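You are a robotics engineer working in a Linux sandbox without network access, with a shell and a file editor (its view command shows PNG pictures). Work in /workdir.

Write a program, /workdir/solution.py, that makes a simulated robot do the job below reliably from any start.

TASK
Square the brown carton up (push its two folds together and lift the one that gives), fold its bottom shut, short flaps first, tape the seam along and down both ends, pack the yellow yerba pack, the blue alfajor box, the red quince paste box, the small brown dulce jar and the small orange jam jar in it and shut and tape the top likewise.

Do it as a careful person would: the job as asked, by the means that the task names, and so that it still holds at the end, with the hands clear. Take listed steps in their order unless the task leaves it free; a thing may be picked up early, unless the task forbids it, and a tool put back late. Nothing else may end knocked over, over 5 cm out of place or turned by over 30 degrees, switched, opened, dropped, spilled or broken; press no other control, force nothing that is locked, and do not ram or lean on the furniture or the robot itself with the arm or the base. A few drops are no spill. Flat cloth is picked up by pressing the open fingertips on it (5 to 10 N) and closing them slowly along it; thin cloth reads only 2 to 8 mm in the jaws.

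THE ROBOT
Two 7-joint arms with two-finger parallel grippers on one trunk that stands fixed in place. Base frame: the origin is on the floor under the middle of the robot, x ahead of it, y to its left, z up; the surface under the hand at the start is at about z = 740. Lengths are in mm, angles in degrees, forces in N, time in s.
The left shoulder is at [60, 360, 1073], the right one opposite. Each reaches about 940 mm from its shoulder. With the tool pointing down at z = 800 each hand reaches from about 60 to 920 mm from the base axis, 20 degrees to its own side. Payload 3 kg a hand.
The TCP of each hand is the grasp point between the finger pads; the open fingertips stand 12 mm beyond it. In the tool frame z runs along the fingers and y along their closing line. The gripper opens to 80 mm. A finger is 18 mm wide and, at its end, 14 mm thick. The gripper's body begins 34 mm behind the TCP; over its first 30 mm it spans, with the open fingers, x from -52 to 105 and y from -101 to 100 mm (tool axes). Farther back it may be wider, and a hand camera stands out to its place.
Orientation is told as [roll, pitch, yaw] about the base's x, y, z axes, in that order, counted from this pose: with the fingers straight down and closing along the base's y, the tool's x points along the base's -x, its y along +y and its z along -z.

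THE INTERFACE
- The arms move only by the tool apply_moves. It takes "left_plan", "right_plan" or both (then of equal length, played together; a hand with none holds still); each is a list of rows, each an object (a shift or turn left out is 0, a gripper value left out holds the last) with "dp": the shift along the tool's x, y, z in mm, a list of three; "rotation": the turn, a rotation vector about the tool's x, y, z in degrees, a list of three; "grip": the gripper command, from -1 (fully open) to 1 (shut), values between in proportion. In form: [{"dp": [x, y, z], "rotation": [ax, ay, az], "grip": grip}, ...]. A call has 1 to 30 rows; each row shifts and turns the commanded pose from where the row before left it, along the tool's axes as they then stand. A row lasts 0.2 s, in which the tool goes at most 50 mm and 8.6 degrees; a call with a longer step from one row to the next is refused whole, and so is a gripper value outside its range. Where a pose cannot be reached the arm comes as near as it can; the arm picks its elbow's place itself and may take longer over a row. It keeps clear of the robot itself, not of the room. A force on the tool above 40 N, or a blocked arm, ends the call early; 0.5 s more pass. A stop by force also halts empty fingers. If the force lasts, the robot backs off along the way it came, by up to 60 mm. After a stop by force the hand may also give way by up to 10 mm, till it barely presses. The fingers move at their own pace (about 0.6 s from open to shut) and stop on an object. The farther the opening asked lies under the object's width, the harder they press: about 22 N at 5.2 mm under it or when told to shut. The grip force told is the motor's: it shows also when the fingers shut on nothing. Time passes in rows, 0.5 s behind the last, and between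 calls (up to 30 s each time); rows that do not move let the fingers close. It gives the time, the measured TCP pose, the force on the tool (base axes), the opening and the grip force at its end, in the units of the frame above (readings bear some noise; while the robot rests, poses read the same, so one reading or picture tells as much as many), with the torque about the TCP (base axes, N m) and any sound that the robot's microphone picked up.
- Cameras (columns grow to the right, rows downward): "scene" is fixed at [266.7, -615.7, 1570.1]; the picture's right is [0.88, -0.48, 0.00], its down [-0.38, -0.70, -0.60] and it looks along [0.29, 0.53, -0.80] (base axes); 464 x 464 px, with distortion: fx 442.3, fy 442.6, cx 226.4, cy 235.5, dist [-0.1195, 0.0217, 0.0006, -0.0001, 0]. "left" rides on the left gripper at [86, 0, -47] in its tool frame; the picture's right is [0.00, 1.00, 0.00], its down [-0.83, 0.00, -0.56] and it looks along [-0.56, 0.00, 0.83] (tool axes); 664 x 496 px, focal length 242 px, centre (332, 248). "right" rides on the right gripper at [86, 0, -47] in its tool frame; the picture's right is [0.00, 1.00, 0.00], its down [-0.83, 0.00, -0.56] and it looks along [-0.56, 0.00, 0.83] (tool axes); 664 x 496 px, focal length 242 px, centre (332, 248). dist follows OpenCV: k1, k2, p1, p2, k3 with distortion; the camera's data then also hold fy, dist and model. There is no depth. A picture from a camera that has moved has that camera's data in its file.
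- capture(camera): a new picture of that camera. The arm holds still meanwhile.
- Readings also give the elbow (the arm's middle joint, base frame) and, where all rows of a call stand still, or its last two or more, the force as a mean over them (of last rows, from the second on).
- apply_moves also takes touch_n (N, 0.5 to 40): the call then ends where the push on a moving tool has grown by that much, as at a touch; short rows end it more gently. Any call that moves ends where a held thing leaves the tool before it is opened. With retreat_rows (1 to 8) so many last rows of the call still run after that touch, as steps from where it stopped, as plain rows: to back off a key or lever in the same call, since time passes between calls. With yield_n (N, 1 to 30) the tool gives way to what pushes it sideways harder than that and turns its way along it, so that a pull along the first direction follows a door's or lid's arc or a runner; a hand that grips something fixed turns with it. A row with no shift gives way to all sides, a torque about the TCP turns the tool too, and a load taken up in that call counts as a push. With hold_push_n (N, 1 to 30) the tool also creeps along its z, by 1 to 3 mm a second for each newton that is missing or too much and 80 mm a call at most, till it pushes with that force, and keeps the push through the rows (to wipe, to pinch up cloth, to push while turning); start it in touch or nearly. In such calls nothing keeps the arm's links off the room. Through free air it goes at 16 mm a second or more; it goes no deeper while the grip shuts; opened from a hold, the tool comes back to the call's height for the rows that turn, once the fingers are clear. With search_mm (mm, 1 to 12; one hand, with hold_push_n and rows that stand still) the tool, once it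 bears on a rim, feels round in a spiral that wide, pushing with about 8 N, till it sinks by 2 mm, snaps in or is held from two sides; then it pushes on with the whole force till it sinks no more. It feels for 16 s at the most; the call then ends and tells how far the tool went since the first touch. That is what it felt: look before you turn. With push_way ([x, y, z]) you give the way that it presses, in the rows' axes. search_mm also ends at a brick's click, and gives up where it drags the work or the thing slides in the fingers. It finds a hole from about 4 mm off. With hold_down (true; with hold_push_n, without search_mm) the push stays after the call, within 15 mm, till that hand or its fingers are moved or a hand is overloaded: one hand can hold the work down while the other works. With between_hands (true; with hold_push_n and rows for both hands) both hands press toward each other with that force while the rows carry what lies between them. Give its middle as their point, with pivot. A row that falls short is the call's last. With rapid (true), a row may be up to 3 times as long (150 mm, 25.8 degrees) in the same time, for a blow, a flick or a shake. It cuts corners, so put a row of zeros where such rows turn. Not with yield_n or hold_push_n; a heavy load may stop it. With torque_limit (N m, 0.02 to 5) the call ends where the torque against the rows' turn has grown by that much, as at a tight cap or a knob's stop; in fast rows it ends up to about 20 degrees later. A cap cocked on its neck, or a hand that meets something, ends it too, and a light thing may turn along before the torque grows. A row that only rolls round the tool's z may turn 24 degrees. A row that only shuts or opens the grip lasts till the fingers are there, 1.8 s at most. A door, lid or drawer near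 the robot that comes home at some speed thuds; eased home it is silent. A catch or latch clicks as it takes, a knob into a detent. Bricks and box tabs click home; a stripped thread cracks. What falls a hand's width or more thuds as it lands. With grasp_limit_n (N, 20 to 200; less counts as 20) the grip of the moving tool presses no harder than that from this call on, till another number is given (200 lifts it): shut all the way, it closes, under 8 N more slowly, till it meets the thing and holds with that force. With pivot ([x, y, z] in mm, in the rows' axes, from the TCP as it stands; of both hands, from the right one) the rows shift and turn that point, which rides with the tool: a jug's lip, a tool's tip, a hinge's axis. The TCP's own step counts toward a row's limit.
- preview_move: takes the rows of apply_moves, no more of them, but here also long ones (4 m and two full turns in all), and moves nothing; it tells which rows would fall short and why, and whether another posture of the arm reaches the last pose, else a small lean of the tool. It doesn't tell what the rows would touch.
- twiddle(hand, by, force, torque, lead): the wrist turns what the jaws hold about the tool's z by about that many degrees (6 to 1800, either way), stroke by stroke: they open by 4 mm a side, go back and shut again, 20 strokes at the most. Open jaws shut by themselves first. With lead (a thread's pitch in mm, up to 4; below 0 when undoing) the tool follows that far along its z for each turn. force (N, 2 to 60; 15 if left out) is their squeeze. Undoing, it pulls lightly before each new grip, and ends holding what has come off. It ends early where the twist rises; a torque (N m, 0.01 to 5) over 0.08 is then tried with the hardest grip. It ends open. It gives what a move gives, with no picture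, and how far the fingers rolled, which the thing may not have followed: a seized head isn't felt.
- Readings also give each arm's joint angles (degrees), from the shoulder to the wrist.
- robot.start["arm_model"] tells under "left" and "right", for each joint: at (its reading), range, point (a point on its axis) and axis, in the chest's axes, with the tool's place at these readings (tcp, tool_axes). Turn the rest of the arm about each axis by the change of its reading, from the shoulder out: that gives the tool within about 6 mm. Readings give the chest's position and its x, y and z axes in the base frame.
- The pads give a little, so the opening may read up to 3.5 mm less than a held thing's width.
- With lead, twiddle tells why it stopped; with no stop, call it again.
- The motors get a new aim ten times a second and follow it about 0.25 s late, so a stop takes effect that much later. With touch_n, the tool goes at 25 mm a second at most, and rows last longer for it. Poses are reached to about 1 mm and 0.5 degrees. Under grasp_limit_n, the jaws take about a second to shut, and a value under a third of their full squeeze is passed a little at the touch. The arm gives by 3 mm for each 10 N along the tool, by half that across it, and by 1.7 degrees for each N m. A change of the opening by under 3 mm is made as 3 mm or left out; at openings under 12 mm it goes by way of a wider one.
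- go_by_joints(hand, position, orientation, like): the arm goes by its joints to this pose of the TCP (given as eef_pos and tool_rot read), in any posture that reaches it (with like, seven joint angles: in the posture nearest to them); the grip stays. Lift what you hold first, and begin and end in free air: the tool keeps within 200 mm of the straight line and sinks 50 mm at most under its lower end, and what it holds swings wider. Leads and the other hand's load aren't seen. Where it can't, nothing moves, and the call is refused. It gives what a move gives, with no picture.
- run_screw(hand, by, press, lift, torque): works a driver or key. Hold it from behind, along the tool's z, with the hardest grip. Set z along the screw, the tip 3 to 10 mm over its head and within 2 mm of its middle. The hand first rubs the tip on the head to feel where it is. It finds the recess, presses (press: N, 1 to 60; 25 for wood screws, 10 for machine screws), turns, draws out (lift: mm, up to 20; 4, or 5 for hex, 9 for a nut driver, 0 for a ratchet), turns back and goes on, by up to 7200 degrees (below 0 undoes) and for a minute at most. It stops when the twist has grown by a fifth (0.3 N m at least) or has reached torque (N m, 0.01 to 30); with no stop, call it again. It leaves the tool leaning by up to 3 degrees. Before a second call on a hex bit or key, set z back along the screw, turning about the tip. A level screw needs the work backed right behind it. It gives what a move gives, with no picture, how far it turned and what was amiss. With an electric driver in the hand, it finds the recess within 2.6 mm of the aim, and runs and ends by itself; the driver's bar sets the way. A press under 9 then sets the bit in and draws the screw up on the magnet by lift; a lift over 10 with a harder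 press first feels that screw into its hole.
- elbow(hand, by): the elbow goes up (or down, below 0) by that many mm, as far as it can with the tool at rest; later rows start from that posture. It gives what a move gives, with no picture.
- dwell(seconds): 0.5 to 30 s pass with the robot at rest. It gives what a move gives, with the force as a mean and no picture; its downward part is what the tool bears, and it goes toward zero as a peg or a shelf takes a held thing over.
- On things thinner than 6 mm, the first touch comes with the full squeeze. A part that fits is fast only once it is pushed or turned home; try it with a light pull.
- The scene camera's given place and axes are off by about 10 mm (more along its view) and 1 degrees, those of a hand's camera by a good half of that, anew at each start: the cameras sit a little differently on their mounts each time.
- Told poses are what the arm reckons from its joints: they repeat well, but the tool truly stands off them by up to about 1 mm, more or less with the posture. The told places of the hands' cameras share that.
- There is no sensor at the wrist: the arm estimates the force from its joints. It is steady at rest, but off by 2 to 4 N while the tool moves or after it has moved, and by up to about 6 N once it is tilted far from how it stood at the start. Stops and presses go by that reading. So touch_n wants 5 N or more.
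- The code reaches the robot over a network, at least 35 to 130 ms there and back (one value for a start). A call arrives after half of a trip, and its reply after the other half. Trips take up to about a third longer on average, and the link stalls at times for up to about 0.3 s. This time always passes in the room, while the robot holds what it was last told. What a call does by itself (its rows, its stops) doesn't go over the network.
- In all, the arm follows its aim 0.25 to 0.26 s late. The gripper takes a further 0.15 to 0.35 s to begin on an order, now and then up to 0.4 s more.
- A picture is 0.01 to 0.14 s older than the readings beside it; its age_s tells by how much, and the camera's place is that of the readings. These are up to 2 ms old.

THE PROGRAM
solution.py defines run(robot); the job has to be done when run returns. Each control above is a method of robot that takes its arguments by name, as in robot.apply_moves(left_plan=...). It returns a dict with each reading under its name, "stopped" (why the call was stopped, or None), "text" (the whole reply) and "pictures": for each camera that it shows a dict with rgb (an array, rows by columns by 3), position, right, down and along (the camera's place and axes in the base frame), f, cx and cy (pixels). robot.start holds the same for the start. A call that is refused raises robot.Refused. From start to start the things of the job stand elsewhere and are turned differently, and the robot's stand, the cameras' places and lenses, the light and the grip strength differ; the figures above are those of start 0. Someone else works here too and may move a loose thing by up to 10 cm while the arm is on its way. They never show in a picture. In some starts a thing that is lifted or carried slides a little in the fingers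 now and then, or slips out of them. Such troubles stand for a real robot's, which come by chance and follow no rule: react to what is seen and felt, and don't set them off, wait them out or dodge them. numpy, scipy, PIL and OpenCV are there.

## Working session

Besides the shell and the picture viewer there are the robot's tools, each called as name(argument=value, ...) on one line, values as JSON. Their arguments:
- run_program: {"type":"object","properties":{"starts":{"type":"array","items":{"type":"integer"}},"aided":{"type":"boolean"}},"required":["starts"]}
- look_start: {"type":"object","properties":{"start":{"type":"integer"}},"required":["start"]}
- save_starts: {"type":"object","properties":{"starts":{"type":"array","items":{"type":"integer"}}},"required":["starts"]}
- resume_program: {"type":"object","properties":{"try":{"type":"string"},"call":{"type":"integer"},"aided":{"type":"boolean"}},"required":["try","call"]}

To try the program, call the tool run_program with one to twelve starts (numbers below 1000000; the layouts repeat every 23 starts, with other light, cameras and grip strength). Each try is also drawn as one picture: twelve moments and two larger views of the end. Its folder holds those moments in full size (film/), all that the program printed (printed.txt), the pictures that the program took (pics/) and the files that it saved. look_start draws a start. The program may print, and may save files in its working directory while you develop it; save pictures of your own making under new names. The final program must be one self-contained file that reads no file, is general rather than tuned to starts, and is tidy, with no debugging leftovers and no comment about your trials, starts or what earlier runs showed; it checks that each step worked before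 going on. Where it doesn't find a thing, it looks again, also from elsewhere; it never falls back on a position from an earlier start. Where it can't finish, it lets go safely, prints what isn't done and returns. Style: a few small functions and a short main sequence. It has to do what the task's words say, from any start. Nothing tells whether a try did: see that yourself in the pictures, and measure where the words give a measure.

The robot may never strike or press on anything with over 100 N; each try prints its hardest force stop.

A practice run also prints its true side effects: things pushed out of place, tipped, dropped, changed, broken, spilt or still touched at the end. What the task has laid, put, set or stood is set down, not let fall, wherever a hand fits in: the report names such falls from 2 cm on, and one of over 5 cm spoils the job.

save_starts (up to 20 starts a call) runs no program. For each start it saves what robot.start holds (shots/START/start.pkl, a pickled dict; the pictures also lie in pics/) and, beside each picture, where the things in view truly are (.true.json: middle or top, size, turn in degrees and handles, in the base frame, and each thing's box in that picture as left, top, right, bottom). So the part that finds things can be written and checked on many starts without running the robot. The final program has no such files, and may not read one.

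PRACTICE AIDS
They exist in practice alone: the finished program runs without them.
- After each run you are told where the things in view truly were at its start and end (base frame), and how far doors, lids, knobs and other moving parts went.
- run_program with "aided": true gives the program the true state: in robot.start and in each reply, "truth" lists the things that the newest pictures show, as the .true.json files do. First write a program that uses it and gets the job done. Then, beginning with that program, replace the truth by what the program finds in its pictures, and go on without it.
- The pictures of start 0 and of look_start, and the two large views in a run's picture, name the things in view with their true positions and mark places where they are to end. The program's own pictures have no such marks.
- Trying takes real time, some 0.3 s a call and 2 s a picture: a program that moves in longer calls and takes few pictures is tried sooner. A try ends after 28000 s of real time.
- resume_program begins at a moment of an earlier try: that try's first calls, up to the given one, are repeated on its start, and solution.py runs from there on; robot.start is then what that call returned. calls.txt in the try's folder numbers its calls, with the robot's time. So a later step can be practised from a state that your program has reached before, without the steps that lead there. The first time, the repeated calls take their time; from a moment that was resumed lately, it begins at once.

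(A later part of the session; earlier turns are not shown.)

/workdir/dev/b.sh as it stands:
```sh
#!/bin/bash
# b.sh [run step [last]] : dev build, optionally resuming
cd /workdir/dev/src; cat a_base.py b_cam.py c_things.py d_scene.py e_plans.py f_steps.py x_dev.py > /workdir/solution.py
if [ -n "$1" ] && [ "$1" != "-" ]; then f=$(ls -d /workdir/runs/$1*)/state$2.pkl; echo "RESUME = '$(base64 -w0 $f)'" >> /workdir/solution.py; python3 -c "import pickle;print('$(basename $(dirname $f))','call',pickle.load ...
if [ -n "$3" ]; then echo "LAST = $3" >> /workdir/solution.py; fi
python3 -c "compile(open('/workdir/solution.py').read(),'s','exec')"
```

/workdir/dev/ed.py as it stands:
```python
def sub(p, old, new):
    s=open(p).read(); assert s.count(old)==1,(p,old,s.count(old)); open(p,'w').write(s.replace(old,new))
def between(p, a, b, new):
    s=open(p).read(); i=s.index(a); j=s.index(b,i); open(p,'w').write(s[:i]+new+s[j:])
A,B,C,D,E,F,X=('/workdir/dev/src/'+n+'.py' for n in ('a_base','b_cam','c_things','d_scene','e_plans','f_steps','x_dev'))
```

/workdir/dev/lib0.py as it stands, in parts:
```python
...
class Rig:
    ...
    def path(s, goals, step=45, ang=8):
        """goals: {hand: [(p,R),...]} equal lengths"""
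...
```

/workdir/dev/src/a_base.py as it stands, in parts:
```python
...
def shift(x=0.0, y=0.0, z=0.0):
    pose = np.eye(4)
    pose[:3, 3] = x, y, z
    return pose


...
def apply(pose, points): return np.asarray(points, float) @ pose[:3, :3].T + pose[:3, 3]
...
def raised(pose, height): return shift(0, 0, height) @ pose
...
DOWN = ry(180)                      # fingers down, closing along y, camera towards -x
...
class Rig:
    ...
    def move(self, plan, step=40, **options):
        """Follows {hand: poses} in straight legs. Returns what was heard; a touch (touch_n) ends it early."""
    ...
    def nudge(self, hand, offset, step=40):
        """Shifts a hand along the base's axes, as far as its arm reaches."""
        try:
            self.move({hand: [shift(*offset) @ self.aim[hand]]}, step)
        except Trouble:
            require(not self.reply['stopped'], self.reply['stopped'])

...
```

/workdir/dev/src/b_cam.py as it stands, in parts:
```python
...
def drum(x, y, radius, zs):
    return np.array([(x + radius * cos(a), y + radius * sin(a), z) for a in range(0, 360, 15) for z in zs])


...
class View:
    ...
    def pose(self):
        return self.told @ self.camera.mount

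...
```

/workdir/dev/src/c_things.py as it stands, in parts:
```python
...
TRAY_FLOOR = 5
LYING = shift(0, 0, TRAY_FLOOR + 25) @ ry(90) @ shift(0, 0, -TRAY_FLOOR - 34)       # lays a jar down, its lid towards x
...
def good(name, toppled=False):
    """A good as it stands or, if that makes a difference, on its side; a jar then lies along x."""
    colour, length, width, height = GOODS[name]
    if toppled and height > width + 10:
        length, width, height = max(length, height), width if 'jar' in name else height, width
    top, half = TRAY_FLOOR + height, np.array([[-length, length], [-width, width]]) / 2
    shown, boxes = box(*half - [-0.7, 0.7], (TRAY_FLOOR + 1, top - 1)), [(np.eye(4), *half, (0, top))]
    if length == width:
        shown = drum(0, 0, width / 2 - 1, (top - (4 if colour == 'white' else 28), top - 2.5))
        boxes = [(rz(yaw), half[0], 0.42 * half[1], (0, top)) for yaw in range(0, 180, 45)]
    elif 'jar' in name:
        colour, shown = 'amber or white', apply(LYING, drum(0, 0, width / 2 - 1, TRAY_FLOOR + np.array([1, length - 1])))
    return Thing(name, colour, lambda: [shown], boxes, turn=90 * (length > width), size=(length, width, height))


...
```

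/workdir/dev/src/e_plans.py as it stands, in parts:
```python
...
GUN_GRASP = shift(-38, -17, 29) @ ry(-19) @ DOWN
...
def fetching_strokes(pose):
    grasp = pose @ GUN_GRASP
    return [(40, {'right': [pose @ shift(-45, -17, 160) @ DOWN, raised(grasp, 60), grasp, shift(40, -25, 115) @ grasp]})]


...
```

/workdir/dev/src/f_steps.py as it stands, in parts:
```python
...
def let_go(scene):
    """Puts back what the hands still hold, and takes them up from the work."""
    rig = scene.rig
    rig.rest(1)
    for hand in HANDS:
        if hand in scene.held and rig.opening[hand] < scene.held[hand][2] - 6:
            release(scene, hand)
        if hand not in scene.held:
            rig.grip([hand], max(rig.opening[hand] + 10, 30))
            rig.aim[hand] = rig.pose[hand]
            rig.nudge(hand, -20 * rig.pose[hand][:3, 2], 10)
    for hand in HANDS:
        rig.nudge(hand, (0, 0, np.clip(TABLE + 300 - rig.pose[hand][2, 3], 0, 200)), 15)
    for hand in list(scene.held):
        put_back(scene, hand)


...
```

```bash
cd /workdir/dev && python3 - <<'EOF'
import sys; sys.path.insert(0,'/workdir/dev')
from ed import *
sub(A, "self.move({hand: [shift(*offset) @ self.aim[hand]]}, step)", "self.move({hand: [shift(*offset) @ self.pose[hand]]}, step)")
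sub(F, "            rig.aim[hand] = rig.pose[hand]\n", "")
sub(C, "        colour, shown = 'amber or white', apply(LYING, drum(0, 0, width / 2 - 1, TRAY_FLOOR + np.array([1, length - 1])))\n",
       "        ends = TRAY_FLOOR + 1, TRAY_FLOOR + length - 1\n        colour, shown = 'amber or white', apply(LYING, drum(0, 0, width / 2 - 1, ends))\n")
sub(E, """    grasp = pose @ GUN_GRASP
    return [(40, {'right': [pose @ shift(-45, -17, 160) @ DOWN, raised(grasp, 60), grasp, shift(40, -25, 115) @ grasp]})]
""", """    over, grasp = pose @ shift(-45, -17, 160) @ DOWN, pose @ GUN_GRASP
    return [(40, {'right': [over, raised(grasp, 60), grasp, shift(40, -25, 115) @ grasp]})]
""")
EOF
awk 'length>120{print FILENAME": "FNR": "length}' src/[a-f]_*.py; cat src/b_cam.py; for s in 2016 2006 3014 3007 3009 3019; do echo == $s; cat /workdir/runs/108_start$s/printed.txt; grep -E "^(Q|ID|OBJ|LID|V seen|DROP)" /workdir/runs/108_start$s/log.txt | cut -c1-140; done > /tmp/l108.txt; wc /tmp/l108.txt
```

```text
# ---------------------------------------------------------------- pictures

TABLE = 740.0
UNSEEN = 0.4                        # the likeness given to what a picture does not show
# hue, saturation and least brightness, once the table's colour is balanced
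COLOURS = {'card': (25, 39, 0.39, 1.1, 0.12), 'red': (-15, 14, 0.35, 1.1, 0.12),
           'orange': (16, 28, 0.55, 1.1, 0.38), 'yellow': (41, 75, 0.45, 1.1, 0.12), 'green': (72, 160, 0.1, 0.6, 0.08),
           'blue': (185, 240, 0.14, 1.1, 0.1), 'white': (-999, 999, -1, 0.225, 0.45), 'pale': (20, 90, -1, 0.6, 0.35),
           'shaded white': (-999, 999, -1, 0.33, 0.2), 'shaded orange': (10, 28, 0.72, 1.1, 0.2),
           'amber': (5, 33, 0.22, 1.1, 0.15)}


def box(xs, ys, zs):
    return np.array([(x, y, z) for x in xs for y in ys for z in zs], float)


def drum(x, y, radius, zs):
    return np.array([(x + radius * cos(a), y + radius * sin(a), z) for a in range(0, 360, 15) for z in zs])


def pick(image, spots, outside=UNSEEN):
    """The image's values at these pixel positions."""
    flat = spots.reshape(-1, 2).astype(np.float32)
    rows = np.resize(flat, (len(flat) // 1000 + 1, 1000, 2))
    values = cv2.remap(image, rows, None, cv2.INTER_LINEAR, borderValue=outside)
    return values.reshape(-1, *image.shape[2:])[:len(flat)].reshape(spots.shape[:-1] + image.shape[2:])


class Camera:
    """What is known about a hand camera: the error of its mount and its colour balance."""

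    def __init__(self):
        self.mount, self.gain = np.eye(4), np.ones(3)


class View:
    """A picture from a hand camera."""

    def __init__(self, camera, picture):
        self.camera, self.rgb = camera, np.asarray(picture['rgb'], np.uint8)
        self.focal, self.centre = picture['f'], np.array([picture['cx'], picture['cy']]) - 0.5
        self.told = shift(*picture['position'])
        self.told[:3, :3] = np.column_stack([picture['right'], picture['down'], picture['along']])
        self.smooth = cv2.GaussianBlur(self.rgb.astype(np.float32) / 255, (0, 0), 0.8)
        self.robot = self.hidden = np.zeros(self.rgb.shape[:2], np.uint8)

    @property
    def pose(self):
        return self.told @ self.camera.mount

    def project(self, points):
        pose = self.pose
        p = (points - pose[:3, 3]) @ pose[:3, :3]
        return self.centre + self.focal * p[..., :2] / np.maximum(p[..., 2:], 5)

    def cover(self, parts):
        """The pixels that these convex parts cover."""
        mask = np.zeros_like(self.hidden)
        for points in parts:
            eighths = (8 * self.project(points)).clip(-1e5, 1e5).astype(np.int32)
            cv2.fillConvexPoly(mask, cv2.convexHull(eighths), 1, shift=3)
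        return mask

    def mask_robot(self, parts, spheres):
        """Marks the pixels that show the robot, which is given as convex parts and balls."""
        self.robot = self.hidden = self.cover(parts)
        for (*centre, radius), depth in zip(spheres, apply(inv(self.pose), spheres[:, :3])[:, 2]):
            if depth > 1.2 * radius:
                size = self.focal * radius * norm(centre - self.pose[:3, 3]) / depth ** 2
                cv2.circle(self.robot, self.project(np.array(centre)).astype(int).tolist(), int(size), 1, -1)

    def likeness(self, colour):
        """How much each pixel has this colour (or one of several), from 0 to 1. Nothing but the tray is green."""
        def margin(name):
            h0, h1, s0, s1, v0 = COLOURS[name]
            return np.minimum.reduce([(hue - h0) / 4, (h1 - hue) / 4, (saturation - s0) / 0.06,
                                      (s1 - saturation) / 0.06, (value - v0) / 0.08])

        balanced = self.smooth * self.camera.gain.astype(np.float32)
        hue, saturation, value = cv2.split(cv2.cvtColor(balanced, cv2.COLOR_RGB2HSV))
        hue = wrap(hue - 120) + 120
        best = np.max([margin(name) for name in colour.split(' or ')], 0)
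        best = best if colour == 'green' else np.minimum(best, -margin('green'))
        return np.where(self.hidden, UNSEEN, np.clip(0.5 + best, 0, 1)).astype(np.float32)

    def features(self):
        """The rays to striking spots, and what each looks like."""
        keys, codes = cv2.SIFT_create(1500, contrastThreshold=0.015, enable_precise_upscale=True).detectAndCompute(
            cv2.cvtColor(self.rgb, cv2.COLOR_RGB2GRAY), 1 - self.hidden)
        spots = (np.array([k.pt for k in keys]) - self.centre) / self.focal
        return np.column_stack([spots, np.ones(len(spots))]), np.sqrt(codes / codes.sum(1, keepdims=True))


def ray_miss(a, rays_a, b, rays_b):
    """By how much (about pixels) the rays of two cameras miss each other."""
    between = inv(a) @ b
    essential = np.cross(between[:3, 3], between[:3, :3].T).T
    line_a, line_b = rays_b @ essential.T, rays_a @ essential
    return 240 * dot(rays_a, line_a) / np.hypot(norm(line_a[..., :2]), norm(line_b[..., :2]))


def calibrate(views, cameras):
    """Finds how the cameras really sit, from spots that the views share, and balances their colours on the table."""
    def residuals(x):
        for camera, error in zip(cameras, x.reshape(-1, 6)):
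            camera.mount = shift(*error[:3]) @ spin(error[3:] / 10)
        return np.concatenate([ray_miss(a.pose, p, b.pose, q) for a, p, b, q in matches] + [x / 15])

    found, x = [view.features() for view in views], np.zeros(6 * len(cameras))
    for gate, scale in ((14, 2), (4, 0.7), (1.5, 0.4)):
        matches = []
        for i, j in zip(*np.triu_indices(len(views), 1)):
            (p, codes_p), (q, codes_q) = found[i], found[j]
            unlike = np.sqrt(np.maximum(2 - 2 * codes_p @ codes_q.T, 0))
            unlike[np.abs(ray_miss(views[i].pose, p[:, None], views[j].pose, q[None])) > gate] = 2
            best, (first, second) = unlike.argmin(1), np.partition(unlike, 1, 1)[:, :2].T
            good = (first < 0.45) & (first < 0.75 * second) & (unlike.argmin(0)[best] == np.arange(len(p)))
            matches.append((views[i], p[good], views[j], q[best[good]]))
        x = least_squares(residuals, x, loss='cauchy', f_scale=scale).x
    residuals(x)
    top = box(range(300, 1000, 10), range(-750, 350, 10), [TABLE])
    for camera in cameras:
        rgb = np.vstack([pick(view.smooth, view.project(top), 0) for view in views if view.camera is camera])
        rgb = rgb[(rgb.min(1) > 0.25) & (rgb.max(1) < 0.94)]
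        tint = rgb / rgb[:, 1:2]
        camera.gain = [1.1, 1, 0.8] / np.median(tint[(np.abs(tint - np.median(tint, 0)) < 0.06).all(1)], 0)


def table_edge(views, frame):
    """How far along the frame's x the table begins."""
    lines = apply(frame, box(range(0, 480, 2), range(-500, 500, 20), [0])).reshape(240, -1, 3)
    pale = sum(pick(view.likeness('pale'), view.project(lines)) for view in views).mean(1)
    return 6 + 2 * int(np.argmax(pale[6:] - pale[:-6]))


def search(views, maps, parts, starts):
    """The place (x, y, yaw) near one of the starts where the parts cover most of their colour, and their rims least."""
    def merit(places):
        turned = (points[:, 0] + 1j * points[:, 1]) * np.exp(1j * np.radians(places[..., 2:]))
        turned += places[..., :1] + 1j * places[..., 1:2]
        placed = np.stack(np.broadcast_arrays(turned.real, turned.imag, points[:, 2] + TABLE), -1)
        return sum(pick(likeness, view.project(placed)) for view, likeness in zip(views, maps)) @ weights

    rng, inner, outer = np.random.default_rng(0), [], []
    for points in parts:
        middle, (a, b) = points.mean(0), rng.choice(points, (2, 120 // len(parts)))
        inner += list(middle + 0.9 * (a + (b - a) * rng.random((len(a), 1)) - middle))
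        upper = points[points[:, 2] >= middle[2]]
        outer += list(upper + 9 * unit((upper - middle) * [1, 1, 0]))
    points = np.array(inner + outer)
    weights = np.array([1 / len(inner)] * len(inner) + [-0.3 / len(outer)] * len(outer))
    best = starts[np.argsort(-merit(starts))[:24]]
    for size in 0.7 ** np.arange(9):
        options = best[:, None] + size * rng.normal(0, (25, 25, 15), (len(best), 24, 3)) * (np.arange(24) > 0)[:, None]
        best = options[np.arange(len(best)), merit(options).argmax(1)]
    return best[merit(best).argmax()]


def outline(view, likeness, parts, reach):
    """Spots along the parts' outline: their two corners, share and normal, and where the picture has that edge."""
    rows, first = [], 0
    for points in parts:
        uv = view.project(points)
        hull = cv2.convexHull(uv.astype(np.float32), returnPoints=False).ravel()
        for i, j in zip(hull, np.roll(hull, -1)):
            n = min(int(norm(uv[j] - uv[i]) / 5) + 1, 40)
            rows += [(first + i, first + j, (k + 0.5) / n) for k in range(n) if norm(uv[j] - uv[i]) > 0.5]
        first += len(points)
    (i, j), share, corners = np.array(rows)[:, :2].T.astype(int), np.array(rows)[:, 2:], np.vstack(parts)
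    spots = view.project(corners[i] + (corners[j] - corners[i]) * share)
    normal = unit(view.project(corners[j]) - view.project(corners[i]))[:, ::-1] * [1, -1]
    steps = np.arange(-reach - 2, reach + 2.1, 0.25)
    line = spots[:, None] + steps[:, None] * normal[:, None]
    free = (pick(view.cover(parts), spots + 3 * normal, 1) == 0) & (pick(view.hidden, line, 1).max(1) == 0)
    colour, rgb = pick(likeness, line), pick(view.smooth, line)
    drop = colour[:, :-16] - colour[:, 16:]
    best = (drop * norm(rgb[:, 11:-5] - rgb[:, 5:-11])).argmax(1)
    offset = np.where(drop[np.arange(len(best)), best] > 0.35, steps[best + 8], np.nan)
    return [a[free] for a in (i, j, share, normal, dot(spots, normal) + offset)]


def fit(views, maps, model, state):
    """Fits a model's place (x, y, yaw) and shape to its outline. Also gives the share of the outline that agrees."""
    def parts(x): return [apply(place(*x[:2], TABLE, x[2]), points) for points in model(*x[3:])]

    def misses(x):
        corners = np.vstack(parts(x))
        return np.concatenate([dot(view.project(corners[i] + (corners[j] - corners[i]) * share), normal) - edge
                               for view, (i, j, share, normal, edge) in zip(views, outlines)])

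    for reach, scale in ((12, 3), (8, 1.5), (4, 0.8), (3, 0.6)):
        outlines, start = [outline(view, likeness, parts(state), reach) for view, likeness in zip(views, maps)], state
        state = least_squares(lambda x: np.append(np.nan_to_num(misses(x)), (x - start) / 8), start,
                              loss='cauchy', f_scale=scale).x
    return state, (np.abs(misses(state)) < 2).sum() / max(len(misses(state)), 30)


def unfold(views, maps, model, pose, shape):
    """The angles of a model's hinged parts at which it covers most of its colour."""
    def merit(angles):
        parts = [apply(pose, points) for points in model(*angles)]
        return sum((likeness[view.cover(parts) > 0] - 0.5).sum() for view, likeness in zip(views, maps))

    for k in range(len(shape)):
        options = [np.array(shape) + change * np.eye(len(shape))[k] for change in range(-120, 121, 10)]
        shape = max(options, key=lambda angles: merit(angles) - 3 * abs(angles[k] - shape[k]))
    return shape


def likely_places(views, maps, parts, area, yaw, turn):
    """Random places (x, y, yaw) of the area, most of them where the first part's middle shows the colour."""
    rng, middle = np.random.default_rng(0), parts[0].mean(0)
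    points = np.insert(area, 2, TABLE + middle[2], 1)
    chance = sum(pick(likeness, view.project(points)) for view, likeness in zip(views, maps)).astype(float) ** 6
    yaws = yaw + rng.uniform(-turn, turn, 2500)
    spots = rng.choice(area, 2500, p=chance / chance.sum())
    spots = spots - np.outer(cos(yaws), middle[:2]) - np.outer(sin(yaws), [-middle[1], middle[0]])
    return np.column_stack([spots, yaws])


def locate(views, colour, model, guess, shape, area=None, turn=90):
    """Finds a thing near the guessed pose or, given an area's (x, y), anywhere: pose, shape and how well it fits."""
    def better(*fits): return max(fits, key=lambda found: found[1])
    maps, parts, known = [view.likeness(colour) for view in views], model(*shape), [*guess[:2, 3], heading(guess)]
    if area is None:
        options = [search(views, maps, parts, known + np.random.default_rng(0).normal(0, (20, 20, 8), (200, 3))), known]
    else:
        options = [search(views, maps, parts, likely_places(views, maps, parts, area, known[2], turn))]
    state, quality = better(*(fit(views, maps, model, np.append(option, shape)) for option in options))
    if len(shape) and quality < 0.8:
        shape = unfold(views, maps, model, place(*state[:2], TABLE, state[2]), state[3:])
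        state, quality = better((state, quality), fit(views, maps, model, np.append(state[:3], shape)))
    return place(*state[:2], TABLE, state[2]), wrap(state[3:]), quality
  272  2249 12102 /tmp/l108.txt
```

```bash
cd /workdir/dev && cat /tmp/l108.txt | grep -v "^Trying.*on purpose" | cut -c1-120
```

```text
== 2016
Trying to pack the dulce jar: stopped in row 7 (left hand): the held thing left the tool; the commanded pose is now the 
all done 1307 2196
DROP -97.44433773717975
OBJ 280 dropped tape gun [656.0, -710.0, 769.0] 108.0 0 [740.0, 798.0] age 0
Q tape gun [0.85, 0.33]
ID 0 [ 655. -710.  108.]
OBJ 361 identified tape gun [656.0, -710.0, 769.0] 108.0 0 [740.0, 798.0] age 21
Q tape gun [0.95, 0.37]
ID 0 [ 501. -595.  -16.]
OBJ 437 identified tape gun [501.0, -595.0, 769.0] -16.0 0 [740.0, 798.0] age 21
V seen_inside 1.0
OBJ 579 packed yerba pack [472.0, -205.0, 777.0] -51.0 0 [747.0, 807.0] age 0
V seen_inside 0.99
OBJ 611 packed alfajor box [619.0, -111.0, 773.0] -56.0 0 [747.0, 799.0] age 0
OBJ 629 toppled quince box [482.0, 59.0, 772.0] 11.0 21 [745.0, 798.0] age 0
Q quince box [0.5, 0.34]
ID 0 [482.  65.  10.]
OBJ 697 identified quince box [482.0, 59.0, 772.0] 11.0 21 [745.0, 798.0] age 0
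V seen_inside 0.96
OBJ 724 packed quince box [507.0, -183.0, 770.0] -52.0 0 [747.0, 792.0] age 0
OBJ 744 toppled dulce jar [491.0, 140.0, 771.0] 29.0 90 [737.0, 805.0] age 0
Q dulce jar [0.25, 0.76]
ID 1 [492. 140. 118.]
OBJ 814 identified dulce jar [491.0, 140.0, 771.0] 29.0 90 [737.0, 805.0] age 0
LID 118
Q dulce jar [-0.21, 0.83]
ID 1 [473. 157. 119.]
OBJ 896 identified dulce jar [473.0, 157.0, 771.0] 29.0 90 [734.0, 807.0] age 0
LID 119
Q dulce jar [0.95, 0.34]
ID 0 [565. 122.   0.]
OBJ 980 identified dulce jar [564.0, 122.0, 779.0] -124.0 0 [745.0, 812.0] age 0
V seen_inside 1.0
OBJ 1006 packed dulce jar [566.0, -168.0, 777.0] 0.0 0 [744.0, 811.0] age 0
OBJ 1032 toppled jam jar [469.0, 138.0, 771.0] -86.0 90 [736.0, 805.0] age 0
Q jam jar [0.17, 0.83]
ID 1 [470. 138.   4.]
OBJ 1101 identified jam jar [469.0, 138.0, 771.0] -86.0 90 [736.0, 805.0] age 0
LID 4
Q jam jar [0.92, 0.33]
ID 0 [564. 122.   0.]
OBJ 1180 identified jam jar [564.0, 122.0, 779.0] -121.0 0 [745.0, 812.0] age 0
V seen_inside 1.0
OBJ 1207 packed jam jar [533.0, -117.0, 777.0] 1.0 0 [743.0, 811.0] age 0
== 2006
all done 1173 2097
DROP -404.2952045010541
OBJ 253 dropped tape gun [755.0, -514.0, 769.0] 98.0 0 [740.0, 798.0] age 0
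Q tape gun [0.9, 0.32]
ID 0 [ 753. -515.   98.]
OBJ 332 identified tape gun [755.0, -514.0, 769.0] 98.0 0 [740.0, 798.0] age 20
Q tape gun [0.86, 0.39]
ID 0 [ 548. -525.   -2.]
OBJ 404 identified tape gun [548.0, -525.0, 769.0] -2.0 0 [740.0, 798.0] age 5
V seen_inside 1.0
OBJ 540 packed yerba pack [496.0, -224.0, 777.0] 121.0 0 [747.0, 807.0] age 0
V seen_inside 1.0
OBJ 584 packed alfajor box [652.0, -157.0, 773.0] -64.0 0 [747.0, 799.0] age 0
OBJ 602 toppled quince box [709.0, 261.0, 767.0] 149.0 0 [745.0, 790.0] age 0
Q quince box [0.71, 0.49]
ID 0 [709. 261. 150.]
OBJ 670 identified quince box [709.0, 261.0, 767.0] 149.0 0 [745.0, 790.0] age 0
V seen_inside 0.96
OBJ 699 packed quince box [528.0, -209.0, 770.0] 122.0 0 [747.0, 792.0] age 0
OBJ 723 toppled dulce jar [738.0, 164.0, 771.0] -56.0 90 [739.0, 802.0] age 0
Q dulce jar [-0.27, 0.81]
ID 1 [738. 163.  33.]
OBJ 794 identified dulce jar [738.0, 164.0, 771.0] -56.0 90 [739.0, 802.0] age 0
LID -147
Q dulce jar [0.96, 0.32]
ID 0 [662. 219.   0.]
OBJ 861 identified dulce jar [663.0, 220.0, 779.0] -42.0 0 [745.0, 812.0] age 0
V seen_inside 1.0
OBJ 887 packed dulce jar [588.0, -203.0, 777.0] 74.0 0 [743.0, 811.0] age 0
OBJ 907 toppled jam jar [590.0, 278.0, 771.0] 103.0 90 [742.0, 799.0] age 0
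Q jam jar [0.29, 0.93]
ID 1 [589. 278.  13.]
OBJ 976 identified jam jar [590.0, 278.0, 771.0] 103.0 90 [742.0, 799.0] age 0
LID 13
Q jam jar [0.84, 0.43]
ID 0 [661. 219.   0.]
OBJ 1049 identified jam jar [663.0, 219.0, 779.0] 97.0 0 [745.0, 812.0] age 0
V seen_inside 1.0
OBJ 1075 packed jam jar [562.0, -148.0, 777.0] -147.0 0 [743.0, 811.0] age 0
== 3014
Trying to tape the bottom: an arm fell short of its aim.
Trying to tape the bottom: an arm fell short of its aim.
Trying to tape the bottom: an arm fell short of its aim.
Trying to tape the bottom: an arm fell short of its aim.
all done 1263 2268
DROP -261.25513091846113
OBJ 282 dropped tape gun [751.0, -604.0, 769.0] 92.0 0 [740.0, 798.0] age 0
Q tape gun [0.93, 0.32]
ID 0 [ 751. -604.   91.]
OBJ 391 identified tape gun [751.0, -604.0, 769.0] 92.0 0 [740.0, 798.0] age 20
Q tape gun [0.91, 0.47]
ID 0 [ 571. -608.   10.]
OBJ 462 identified tape gun [571.0, -609.0, 769.0] 11.0 0 [740.0, 798.0] age 20
V seen_inside 1.0
OBJ 627 packed yerba pack [511.0, -203.0, 777.0] 117.0 0 [747.0, 807.0] age 0
V seen_inside 1.0
OBJ 670 packed alfajor box [672.0, -142.0, 773.0] 109.0 0 [747.0, 799.0] age 0
OBJ 694 toppled quince box [678.0, 189.0, 767.0] -170.0 0 [745.0, 790.0] age 0
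Q quince box [0.68, 0.32]
ID 0 [679. 192.  10.]
OBJ 764 identified quince box [678.0, 189.0, 767.0] -170.0 0 [745.0, 790.0] age 0
V seen_inside 1.0
OBJ 795 packed quince box [549.0, -187.0, 770.0] -62.0 0 [747.0, 792.0] age 0
OBJ 817 toppled dulce jar [653.0, 186.0, 771.0] -179.0 90 [739.0, 802.0] age 0
Q dulce jar [-0.0, 0.77]
ID 1 [654. 189.  90.]
OBJ 886 identified dulce jar [653.0, 186.0, 771.0] -179.0 90 [739.0, 802.0] age 0
LID 90
Q dulce jar [0.89, 0.38]
ID 0 [754. 191.   0.]
OBJ 954 identified dulce jar [753.0, 190.0, 779.0] 165.0 0 [745.0, 812.0] age 0
V seen_inside 1.0
OBJ 982 packed dulce jar [611.0, -186.0, 777.0] -122.0 0 [744.0, 811.0] age 0
OBJ 1002 toppled jam jar [753.0, 162.0, 771.0] -20.0 90 [735.0, 806.0] age 0
Q jam jar [0.21, 0.9]
ID 1 [756. 163.  71.]
OBJ 1071 identified jam jar [753.0, 162.0, 771.0] -20.0 90 [735.0, 806.0] age 0
LID 71
Q jam jar [0.95, 0.27]
ID 0 [755. 192.   0.]
OBJ 1140 identified jam jar [753.0, 190.0, 779.0] -124.0 0 [745.0, 812.0] age 0
V seen_inside 1.0
OBJ 1166 packed jam jar [587.0, -133.0, 777.0] -11.0 0 [743.0, 811.0] age 0
== 3007
all done 1169 1972
DROP -1
OBJ 278 dropped tape gun [540.0, -582.0, 769.0] -23.0 0 [740.0, 798.0] age 0
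Q tape gun [0.87, 0.31]
ID 0 [ 541. -583.  -23.]
OBJ 359 identified tape gun [540.0, -582.0, 769.0] -23.0 0 [740.0, 798.0] age 20
V seen_inside 0.93
OBJ 522 packed yerba pack [389.0, -198.0, 777.0] -34.0 0 [747.0, 807.0] age 0
V seen_inside 1.0
OBJ 554 packed alfajor box [494.0, -60.0, 773.0] -36.0 0 [747.0, 799.0] age 0
OBJ 571 toppled quince box [456.0, 187.0, 767.0] 139.0 0 [745.0, 790.0] age 0
Q quince box [0.72, 0.32]
ID 0 [456. 188. -41.]
OBJ 641 identified quince box [456.0, 187.0, 767.0] 139.0 0 [745.0, 790.0] age 0
V seen_inside 0.99
OBJ 672 packed quince box [412.0, -172.0, 770.0] 144.0 0 [747.0, 792.0] age 0
OBJ 691 toppled dulce jar [387.0, 154.0, 771.0] 26.0 90 [741.0, 800.0] age 0
Q dulce jar [0.22, 0.71]
ID 1 [387. 154. 116.]
OBJ 763 identified dulce jar [387.0, 154.0, 771.0] 26.0 90 [741.0, 800.0] age 0
LID 116
Q dulce jar [1.0, 0.29]
ID 0 [498. 153.   0.]
OBJ 838 identified dulce jar [498.0, 153.0, 779.0] -71.0 0 [745.0, 812.0] age 0
V seen_inside 0.93
OBJ 863 packed dulce jar [466.0, -146.0, 777.0] 67.0 0 [744.0, 811.0] age 0
OBJ 883 toppled jam jar [508.0, 108.0, 771.0] -4.0 90 [741.0, 801.0] age 0
Q jam jar [0.19, 0.9]
ID 1 [508. 107. -94.]
OBJ 955 identified jam jar [508.0, 108.0, 771.0] -4.0 90 [741.0, 801.0] age 0
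LID 86
Q jam jar [0.75, 0.31]
ID 0 [497. 153.   0.]
OBJ 1025 identified jam jar [498.0, 153.0, 779.0] -49.0 0 [745.0, 812.0] age 0
V seen_inside 1.0
OBJ 1051 packed jam jar [421.0, -105.0, 777.0] 90.0 0 [743.0, 811.0] age 0
== 3009
Trying to tape the bottom: an arm fell short of its aim.
Trying to tape the bottom: an arm fell short of its aim.
all done 1223 2021
DROP -395.40238731591353
OBJ 257 dropped tape gun [740.0, -647.0, 769.0] 84.0 0 [740.0, 798.0] age 0
Q tape gun [0.9, 0.31]
ID 0 [ 739. -647.   84.]
OBJ 352 identified tape gun [740.0, -647.0, 769.0] 84.0 0 [740.0, 798.0] age 21
Q tape gun [0.92, 0.42]
ID 0 [ 509. -584.    0.]
OBJ 424 identified tape gun [510.0, -584.0, 769.0] 0.0 0 [740.0, 798.0] age 20
V seen_inside 1.0
OBJ 570 packed yerba pack [483.0, -216.0, 777.0] 126.0 0 [747.0, 807.0] age 0
V seen_inside 1.0
OBJ 610 packed alfajor box [640.0, -142.0, 773.0] 120.0 0 [747.0, 799.0] age 0
OBJ 629 toppled quince box [689.0, 170.0, 767.0] 107.0 0 [745.0, 790.0] age 0
Q quince box [0.67, 0.42]
ID 0 [690. 170. 107.]
OBJ 701 identified quince box [689.0, 170.0, 767.0] 107.0 0 [745.0, 790.0] age 0
V seen_inside 1.0
OBJ 736 packed quince box [513.0, -199.0, 770.0] 124.0 0 [747.0, 792.0] age 0
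OBJ 760 toppled dulce jar [640.0, 222.0, 771.0] 154.0 90 [740.0, 801.0] age 0
Q dulce jar [0.27, 0.84]
ID 1 [ 640.  222. -117.]
OBJ 832 identified dulce jar [640.0, 222.0, 771.0] 154.0 90 [740.0, 801.0] age 0
LID -117
Q dulce jar [0.93, 0.31]
ID 0 [672. 158.   0.]
OBJ 907 identified dulce jar [672.0, 157.0, 779.0] -169.0 0 [745.0, 812.0] age 0
V seen_inside 1.0
OBJ 933 packed dulce jar [573.0, -190.0, 777.0] -49.0 0 [744.0, 811.0] age 0
OBJ 953 toppled jam jar [681.0, 143.0, 771.0] 100.0 90 [741.0, 800.0] age 0
Q jam jar [0.25, 0.94]
ID 1 [682. 144.  10.]
OBJ 1024 identified jam jar [681.0, 143.0, 771.0] 100.0 90 [741.0, 800.0] age 0
LID -170
Q jam jar [0.84, 0.35]
ID 0 [672. 157.   0.]
OBJ 1100 identified jam jar [672.0, 157.0, 779.0] -169.0 0 [745.0, 812.0] age 0
V seen_inside 1.0
OBJ 1126 packed jam jar [544.0, -139.0, 777.0] -49.0 0 [743.0, 811.0] age 0
== 3019
all done 1182 2056
DROP -266.44260555109037
OBJ 256 dropped tape gun [740.0, -555.0, 769.0] 111.0 0 [740.0, 798.0] age 0
Q tape gun [0.89, 0.31]
ID 0 [ 740. -554.  111.]
OBJ 337 identified tape gun [740.0, -555.0, 769.0] 111.0 0 [740.0, 798.0] age 20
Q tape gun [0.88, 0.44]
ID 0 [ 479. -557.   15.]
OBJ 411 identified tape gun [479.0, -558.0, 769.0] 14.0 0 [740.0, 798.0] age 20
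V seen_inside 1.0
OBJ 558 packed yerba pack [460.0, -180.0, 777.0] -48.0 0 [747.0, 807.0] age 0
V seen_inside 0.92
OBJ 590 packed alfajor box [610.0, -93.0, 773.0] -57.0 0 [747.0, 799.0] age 0
OBJ 608 toppled quince box [582.0, 173.0, 767.0] 40.0 0 [745.0, 790.0] age 0
Q quince box [0.64, 0.24]
ID 0 [ 583.  173. -140.]
OBJ 676 identified quince box [582.0, 173.0, 767.0] 40.0 0 [745.0, 790.0] age 0
V seen_inside 1.0
OBJ 702 packed quince box [488.0, -157.0, 770.0] -49.0 0 [747.0, 792.0] age 0
OBJ 727 toppled dulce jar [708.0, 119.0, 771.0] 80.0 90 [735.0, 806.0] age 0
Q dulce jar [-0.01, 0.81]
ID 1 [708. 119. -11.]
OBJ 801 identified dulce jar [708.0, 119.0, 771.0] 80.0 90 [735.0, 806.0] age 0
LID 169
Q dulce jar [0.95, 0.24]
ID 0 [668. 176.   0.]
OBJ 874 identified dulce jar [668.0, 176.0, 779.0] -124.0 0 [745.0, 812.0] age 0
V seen_inside 1.0
OBJ 900 packed dulce jar [549.0, -143.0, 777.0] 2.0 0 [744.0, 811.0] age 0
OBJ 920 toppled jam jar [632.0, 147.0, 771.0] 3.0 90 [739.0, 802.0] age 0
Q jam jar [0.19, 0.92]
ID 1 [633. 147. -87.]
OBJ 989 identified jam jar [632.0, 147.0, 771.0] 3.0 90 [739.0, 802.0] age 0
LID 93
Q jam jar [0.87, 0.35]
ID 0 [668. 176.   0.]
OBJ 1057 identified jam jar [668.0, 176.0, 779.0] -74.0 0 [745.0, 812.0] age 0
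V seen_inside 1.0
OBJ 1082 packed jam jar [514.0, -95.0, 777.0] 53.0 0 [743.0, 811.0] age 0
```

```bash
cd /workdir/dev && cp -r src bak109 && ./b.sh - && cat /tmp/r5.py >> /workdir/solution.py && echo "LAST = 6" >> /workdir/solution.py && cat vf.py
```

```text
import sys,glob,json,os,numpy as np
from PIL import Image,ImageDraw
ds=sorted(sum([glob.glob(f'/workdir/runs/{p}') for p in sys.argv[2:]],[]))
S=210
W=Image.new('RGB',(S*10,S*((len(ds)+1)//2)))
for k,d in enumerate(ds):
    P=[(int(os.path.basename(f).split('_')[0]),f.split('_')[-1][:-4],f) for f in glob.glob(d+'/pics/*.png') if 'scene' not in f]
    P.sort(); P=[p for p in P if p[0]>0]; C=[int(l.split()[0]) for l in open(d+'/calls.txt') if 'capture' in l]; assert len(C)==len(P),(len(C),len(P))
    pairs=[i for i in range(len(P)-1) if P[i][1]=='left' and P[i+1][1]=='right' and C[i+1]==C[i]+1]
    inpair=set(pairs)|{i+1 for i in pairs}
    singles=[i for i in range(len(P)) if i not in inpair]
    firstL=[i for i in singles if P[i][1]=='left'][0]
    guns=[i for i in singles if P[i][1]=='right' and i<firstL]
    after=[i for i in pairs if i>guns[-1]]
    b=after[1]
    lastL=[i for i in singles if P[i][1]=='left'][-1]
    pk=[i for i in pairs if i>lastL][0]
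    t=pairs[-1]
    for c,i in enumerate((b,b+1,pk,t,t+1)):
        im=Image.open(P[i][2]).convert('RGB'); im=im.crop((142,60,522,440)) if c==2 else im.crop((182,110,482,410))
        im=im.resize((S,S),Image.LANCZOS)
        if c!=2: im=im.rotate(180)
        if c==0: ImageDraw.Draw(im).text((3,3),d.split('start')[-1],fill='cyan')
        W.paste(im,(((k%2)*5+c)*S,(k//2)*S))
W.save(sys.argv[1])
```

run_program(starts=[3010,3002,3014], aided=true)

```text
start 3010: the program ran to its end; ended at 656 s after 423 calls; force stops 0; side effects: none; picture: runs/109_start3010/film.png
truly, at the start (base frame, mm): brown carton middle [617.0, -158.0, 742.0], turned -88.0 degrees; yellow yerba pack middle [669.0, 173.0, 775.0], turned 56.0 degrees; brown carton inside top [572.0, -160.0, 823.0], turned -88.0 degrees; blue alfajor box middle [592.0, 224.0, 771.0], turned 56.0 degrees; red quince paste box middle [780.0, 97.0, 767.0], turned 56.0 degrees; small brown dulce jar middle [702.0, 87.0, 779.0], turned 56.0 degrees; small orange jam jar middle [760.0, 174.0, 779.0], turned 56.0 degrees; brown carton back bottom flap middle [532.0, -321.0, 751.0], turned to 0.0 degrees (shut 90.0, open 0.0); brown carton back wall middle [623.0, -318.0, 751.0], turned to 178.0 degrees (shut 90.0, open 0.0); brown carton front bottom flap middle [525.0, -162.0, 742.0], turned to 0.0 degrees (shut 90.0, open 0.0); brown carton left bottom flap middle [528.0, -121.0, 748.0], turned to 0.0 degrees (shut 90.0, open 0.0); brown carton left wall middle [615.0, -118.0, 748.0], turned to 2.0 degrees (shut 90.0, open 0.0); brown carton back top flap middle [715.0, -314.0, 751.0], turned to 0.0 degrees (shut 90.0, open 0.0); brown carton front top flap middle [708.0, -154.0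, 742.0], turned to 0.0 degrees (shut 90.0, open 0.0); green parts tray middle [679.0, 165.0, 746.0], turned 56.0 degrees; brown carton left top flap middle [702.0, -114.0, 748.0], turned to 0.0 degrees (shut 90.0, open 0.0)
truly, at the end (base frame, mm): brown carton middle [510.0, -95.0, 871.0], turned -148.0 degrees; yellow yerba pack middle [669.0, 173.0, 775.0], turned 56.0 degrees; brown carton inside top [553.0, -164.0, 916.0], turned -148.0 degrees; blue alfajor box middle [592.0, 224.0, 771.0], turned 56.0 degrees; red quince paste box middle [780.0, 97.0, 767.0], turned 56.0 degrees; small brown dulce jar middle [702.0, 87.0, 779.0], turned 56.0 degrees; small orange jam jar middle [760.0, 174.0, 779.0], turned 56.0 degrees; red tape gun middle [605.0, -535.0, 769.0], turned 14.0 degrees; brown carton front bottom flap middle [531.0, -129.0, 922.0], turned to 90.3 degrees (shut 90.0, open 0.0); brown carton left bottom flap middle [618.0, -121.0, 918.0], turned to 90.6 degrees (shut 90.0, open 0.0); brown carton back wall middle [591.0, -237.0, 871.0], turned to 92.4 degrees (shut 90.0, open 0.0); brown carton back top flap middle [591.0, -236.0, 780.0], turned to 0.8 degrees (shut 90.0, open 0.0); brown carton left wall middle [654.0, -101.0, 871.0], turned to 87.6 degrees (shut 90.0, open 0.0); brown carton back bottom flap middle [570.0, -202.0, 922.0], turned to 90.2 degrees (shut 90.0, open 0.0); brown carton right bottom flap middle [483.0, -210.0, 918.0], turned to 90.2 degrees (shut 90.0, open 0.0); brown carton right wall middle [448.0, -231.0, 871.0], turned to 87.6 degrees (shut 90.0, open 0.0)
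truly, parts that move: brown carton back bottom flap turns from 90 (shut) to 0 (open) degrees: 0 at the start, 0 to 90.2 on the way, 90.2 at the end; brown carton back wall turns from 90 (shut) to 0 (open) degrees: 178 at the start, 45.6 to 178 on the way, 92.4 at the end; brown carton front bottom flap turns from 90 (shut) to 0 (open) degrees: 0 at the start, 0 to 90.3 on the way, 90.3 at the end; brown carton left bottom flap turns from 90 (shut) to 0 (open) degrees: 0 at the start, 0 to 164.8 on the way, 90.6 at the end; brown carton left wall turns from 90 (shut) to 0 (open) degrees: 2 at the start, 2 to 134.4 on the way, 87.6 at the end; brown carton back top flap turns from 90 (shut) to 0 (open) degrees: 0 at the start, 0 to 0.8 on the way, 0.8 at the end; brown carton front top flap turns from 90 (shut) to 0 (open) degrees: 0 at the start, 0 to 1.5 on the way, 1.5 at the end; brown carton left top flap turns from 90 (shut) to 0 (open) degrees: 0 at the start, 0 to 0 on the way, 0 at the end
Trying to tape the bottom: dropped on purpose.
all done 423 627

start 3002: the program ran to its end; ended at 644 s after 422 calls; force stops 0; side effects: none; picture: runs/109_start3002/film.png
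truly, at the start (base frame, mm): brown carton middle [560.0, -135.0, 742.0], turned -90.0 degrees; yellow yerba pack middle [735.0, 174.0, 775.0], turned 170.0 degrees; brown carton inside top [515.0, -135.0, 823.0], turned -90.0 degrees; blue alfajor box middle [718.0, 84.0, 771.0], turned 170.0 degrees; red quince paste box middle [759.0, 307.0, 767.0], turned 170.0 degrees; small brown dulce jar middle [799.0, 239.0, 779.0], turned 170.0 degrees; small orange jam jar middle [697.0, 257.0, 779.0], turned 170.0 degrees; brown carton left wall middle [560.0, -95.0, 748.0], turned to 2.0 degrees (shut 90.0, open 0.0); brown carton left bottom flap middle [473.0, -95.0, 748.0], turned to 0.0 degrees (shut 90.0, open 0.0); brown carton front bottom flap middle [469.0, -135.0, 742.0], turned to 0.0 degrees (shut 90.0, open 0.0); brown carton left top flap middle [647.0, -95.0, 748.0], turned to 0.0 degrees (shut 90.0, open 0.0); brown carton front top flap middle [651.0, -135.0, 742.0], turned to 0.0 degrees (shut 90.0, open 0.0); brown carton back wall middle [560.0, -295.0, 751.0], turned to 178.0 degrees (shut 90.0, open 0.0); brown carton back bottom flap middle [469.0, -295.0, 751.0], turned to 0.0 degrees (shut 90.0, open 0.0); brown carton back top flap middle [651.0, -295.0, 751.0], turned to 0.0 degrees (shut 90.0, open 0.0); green parts tray middle [737.0, 187.0, 746.0], turned 170.0 degrees
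truly, at the end (base frame, mm): brown carton middle [501.0, -85.0, 871.0], turned -146.0 degrees; yellow yerba pack middle [735.0, 174.0, 775.0], turned 170.0 degrees; brown carton inside top [547.0, -153.0, 916.0], turned -146.0 degrees; blue alfajor box middle [718.0, 84.0, 771.0], turned 170.0 degrees; red quince paste box middle [759.0, 307.0, 767.0], turned 170.0 degrees; small brown dulce jar middle [799.0, 239.0, 779.0], turned 170.0 degrees; small orange jam jar middle [697.0, 257.0, 779.0], turned 170.0 degrees; red tape gun middle [579.0, -534.0, 769.0], turned 0.0 degrees; brown carton front bottom flap middle [524.0, -119.0, 922.0], turned to 90.3 degrees (shut 90.0, open 0.0); brown carton left bottom flap middle [610.0, -107.0, 918.0], turned to 90.0 degrees (shut 90.0, open 0.0); brown carton back wall middle [588.0, -224.0, 871.0], turned to 92.4 degrees (shut 90.0, open 0.0); brown carton left wall middle [645.0, -86.0, 871.0], turned to 87.6 degrees (shut 90.0, open 0.0); brown carton right wall middle [444.0, -224.0, 871.0], turned to 87.6 degrees (shut 90.0, open 0.0); brown carton right bottom flap middle [478.0, -202.0, 918.0], turned to 90.4 degrees (shut 90.0, open 0.0); brown carton back bottom flap middle [565.0, -190.0, 922.0], turned to 90.3 degrees (shut 90.0, open 0.0); brown carton front top flap middle [501.0, -86.0, 780.0], turned to 1.2 degrees (shut 90.0, open 0.0)
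truly, parts that move: brown carton left wall turns from 90 (shut) to 0 (open) degrees: 2 at the start, 2 to 134.5 on the way, 87.6 at the end; brown carton left bottom flap turns from 90 (shut) to 0 (open) degrees: 0 at the start, 0 to 164.7 on the way, 90 at the end; brown carton front bottom flap turns from 90 (shut) to 0 (open) degrees: 0 at the start, -0.4 to 90.3 on the way, 90.3 at the end; brown carton left top flap turns from 90 (shut) to 0 (open) degrees: 0 at the start, 0 to 0 on the way, 0 at the end; brown carton front top flap turns from 90 (shut) to 0 (open) degrees: 0 at the start, 0 to 1.7 on the way, 1.2 at the end; brown carton back wall turns from 90 (shut) to 0 (open) degrees: 178 at the start, 45.5 to 178 on the way, 92.4 at the end; brown carton back bottom flap turns from 90 (shut) to 0 (open) degrees: 0 at the start, 0 to 90.3 on the way, 90.3 at the end; brown carton back top flap turns from 90 (shut) to 0 (open) degrees: 0 at the start, -0.4 to 0.8 on the way, 0.8 at the end
Trying to tape the bottom: dropped on purpose.
all done 422 611

start 3014: the program ran to its end; ended at 848 s after 543 calls; force stops 1, the hardest at 40 N; side effects: none; picture: runs/109_start3014/film.png
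truly, at the start (base frame, mm): yellow yerba pack middle [738.0, 192.0, 775.0], turned 65.0 degrees; brown carton inside top [706.0, -156.0, 823.0], turned -112.0 degrees; blue alfajor box middle [654.0, 231.0, 771.0], turned 65.0 degrees; red quince paste box middle [860.0, 136.0, 767.0], turned 65.0 degrees; small brown dulce jar middle [784.0, 114.0, 779.0], turned 65.0 degrees; small orange jam jar middle [828.0, 208.0, 779.0], turned 65.0 degrees; dessert plate middle [540.0, 878.0, 875.0], turned 0.0 degrees; alfajor middle [570.0, 878.0, 889.0], turned 0.0 degrees; brown carton back bottom flap middle [603.0, -287.0, 751.0], turned to 0.0 degrees (shut 90.0, open 0.0); brown carton front bottom flap middle [663.0, -138.0, 742.0], turned to 0.0 degrees (shut 90.0, open 0.0); brown carton left bottom flap middle [681.0, -103.0, 748.0], turned to 0.0 degrees (shut 90.0, open 0.0); brown carton back wall middle [688.0, -321.0, 751.0], turned to 178.0 degrees (shut 90.0, open 0.0); brown carton left wall middle [762.0, -135.0, 748.0], turned to 2.0 degrees (shut 90.0, open 0.0); brown carton back top flap middle [773.0, -355.0, 751.0], turned to 0.0 degrees (shut 90.0, open 0.0); brown carton front top flap middle [832.0, -206.0, 742.0], turned to 0.0 degrees (shut 90.0, open 0.0); brown carton left top flap middle [843.0, -168.0, 748.0], turned to 0.0 degrees (shut 90.0, open 0.0)
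truly, at the end (base frame, mm): brown carton middle [571.0, -90.0, 871.0], turned -158.0 degrees; yellow yerba pack middle [738.0, 192.0, 775.0], turned 65.0 degrees; brown carton inside top [601.0, -166.0, 916.0], turned -158.0 degrees; blue alfajor box middle [654.0, 231.0, 771.0], turned 65.0 degrees; red quince paste box middle [860.0, 136.0, 767.0], turned 65.0 degrees; small brown dulce jar middle [784.0, 114.0, 779.0], turned 65.0 degrees; small orange jam jar middle [828.0, 208.0, 779.0], turned 65.0 degrees; red tape gun middle [687.0, -589.0, 769.0], turned 11.0 degrees; brown carton front bottom flap middle [586.0, -128.0, 922.0], turned to 90.3 degrees (shut 90.0, open 0.0); brown carton right bottom flap middle [523.0, -198.0, 918.0], turned to 90.1 degrees (shut 90.0, open 0.0); brown carton left bottom flap middle [673.0, -136.0, 918.0], turned to 90.8 degrees (shut 90.0, open 0.0); brown carton back wall middle [625.0, -244.0, 871.0], turned to 92.4 degrees (shut 90.0, open 0.0); brown carton front top flap middle [572.0, -91.0, 780.0], turned to 1.9 degrees (shut 90.0, open 0.0); brown carton back bottom flap middle [610.0, -207.0, 922.0], turned to 90.2 degrees (shut 90.0, open 0.0); brown carton right wall middle [485.0, -212.0, 871.0], turned to 87.6 degrees (shut 90.0, open 0.0); brown carton left wall middle [712.0, -123.0, 871.0], turned to 87.6 degrees (shut 90.0, open 0.0)
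truly, parts that move: brown carton back bottom flap turns from 90 (shut) to 0 (open) degrees: 0 at the start, 0 to 90.3 on the way, 90.2 at the end; brown carton front bottom flap turns from 90 (shut) to 0 (open) degrees: 0 at the start, -0.1 to 90.3 on the way, 90.3 at the end; brown carton left bottom flap turns from 90 (shut) to 0 (open) degrees: 0 at the start, 0 to 164.9 on the way, 90.8 at the end; brown carton back wall turns from 90 (shut) to 0 (open) degrees: 178 at the start, 46 to 178 on the way, 92.4 at the end; brown carton left wall turns from 90 (shut) to 0 (open) degrees: 2 at the start, 2 to 134 on the way, 87.6 at the end; brown carton back top flap turns from 90 (shut) to 0 (open) degrees: 0 at the start, 0 to 1.1 on the way, 0.9 at the end; brown carton front top flap turns from 90 (shut) to 0 (open) degrees: 0 at the start, 0 to 2.3 on the way, 1.9 at the end; brown carton left top flap turns from 90 (shut) to 0 (open) degrees: 0 at the start, 0 to 0 on the way, 0 at the end
Trying to tape the bottom: dropped on purpose.
Trying to tape the bottom: stopped in row 3 (right hand): the held thing left the tool; the commanded pose is now the measured one.
Trying to tape the bottom: the tape gun is not back in its place.
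all done 543 812
```

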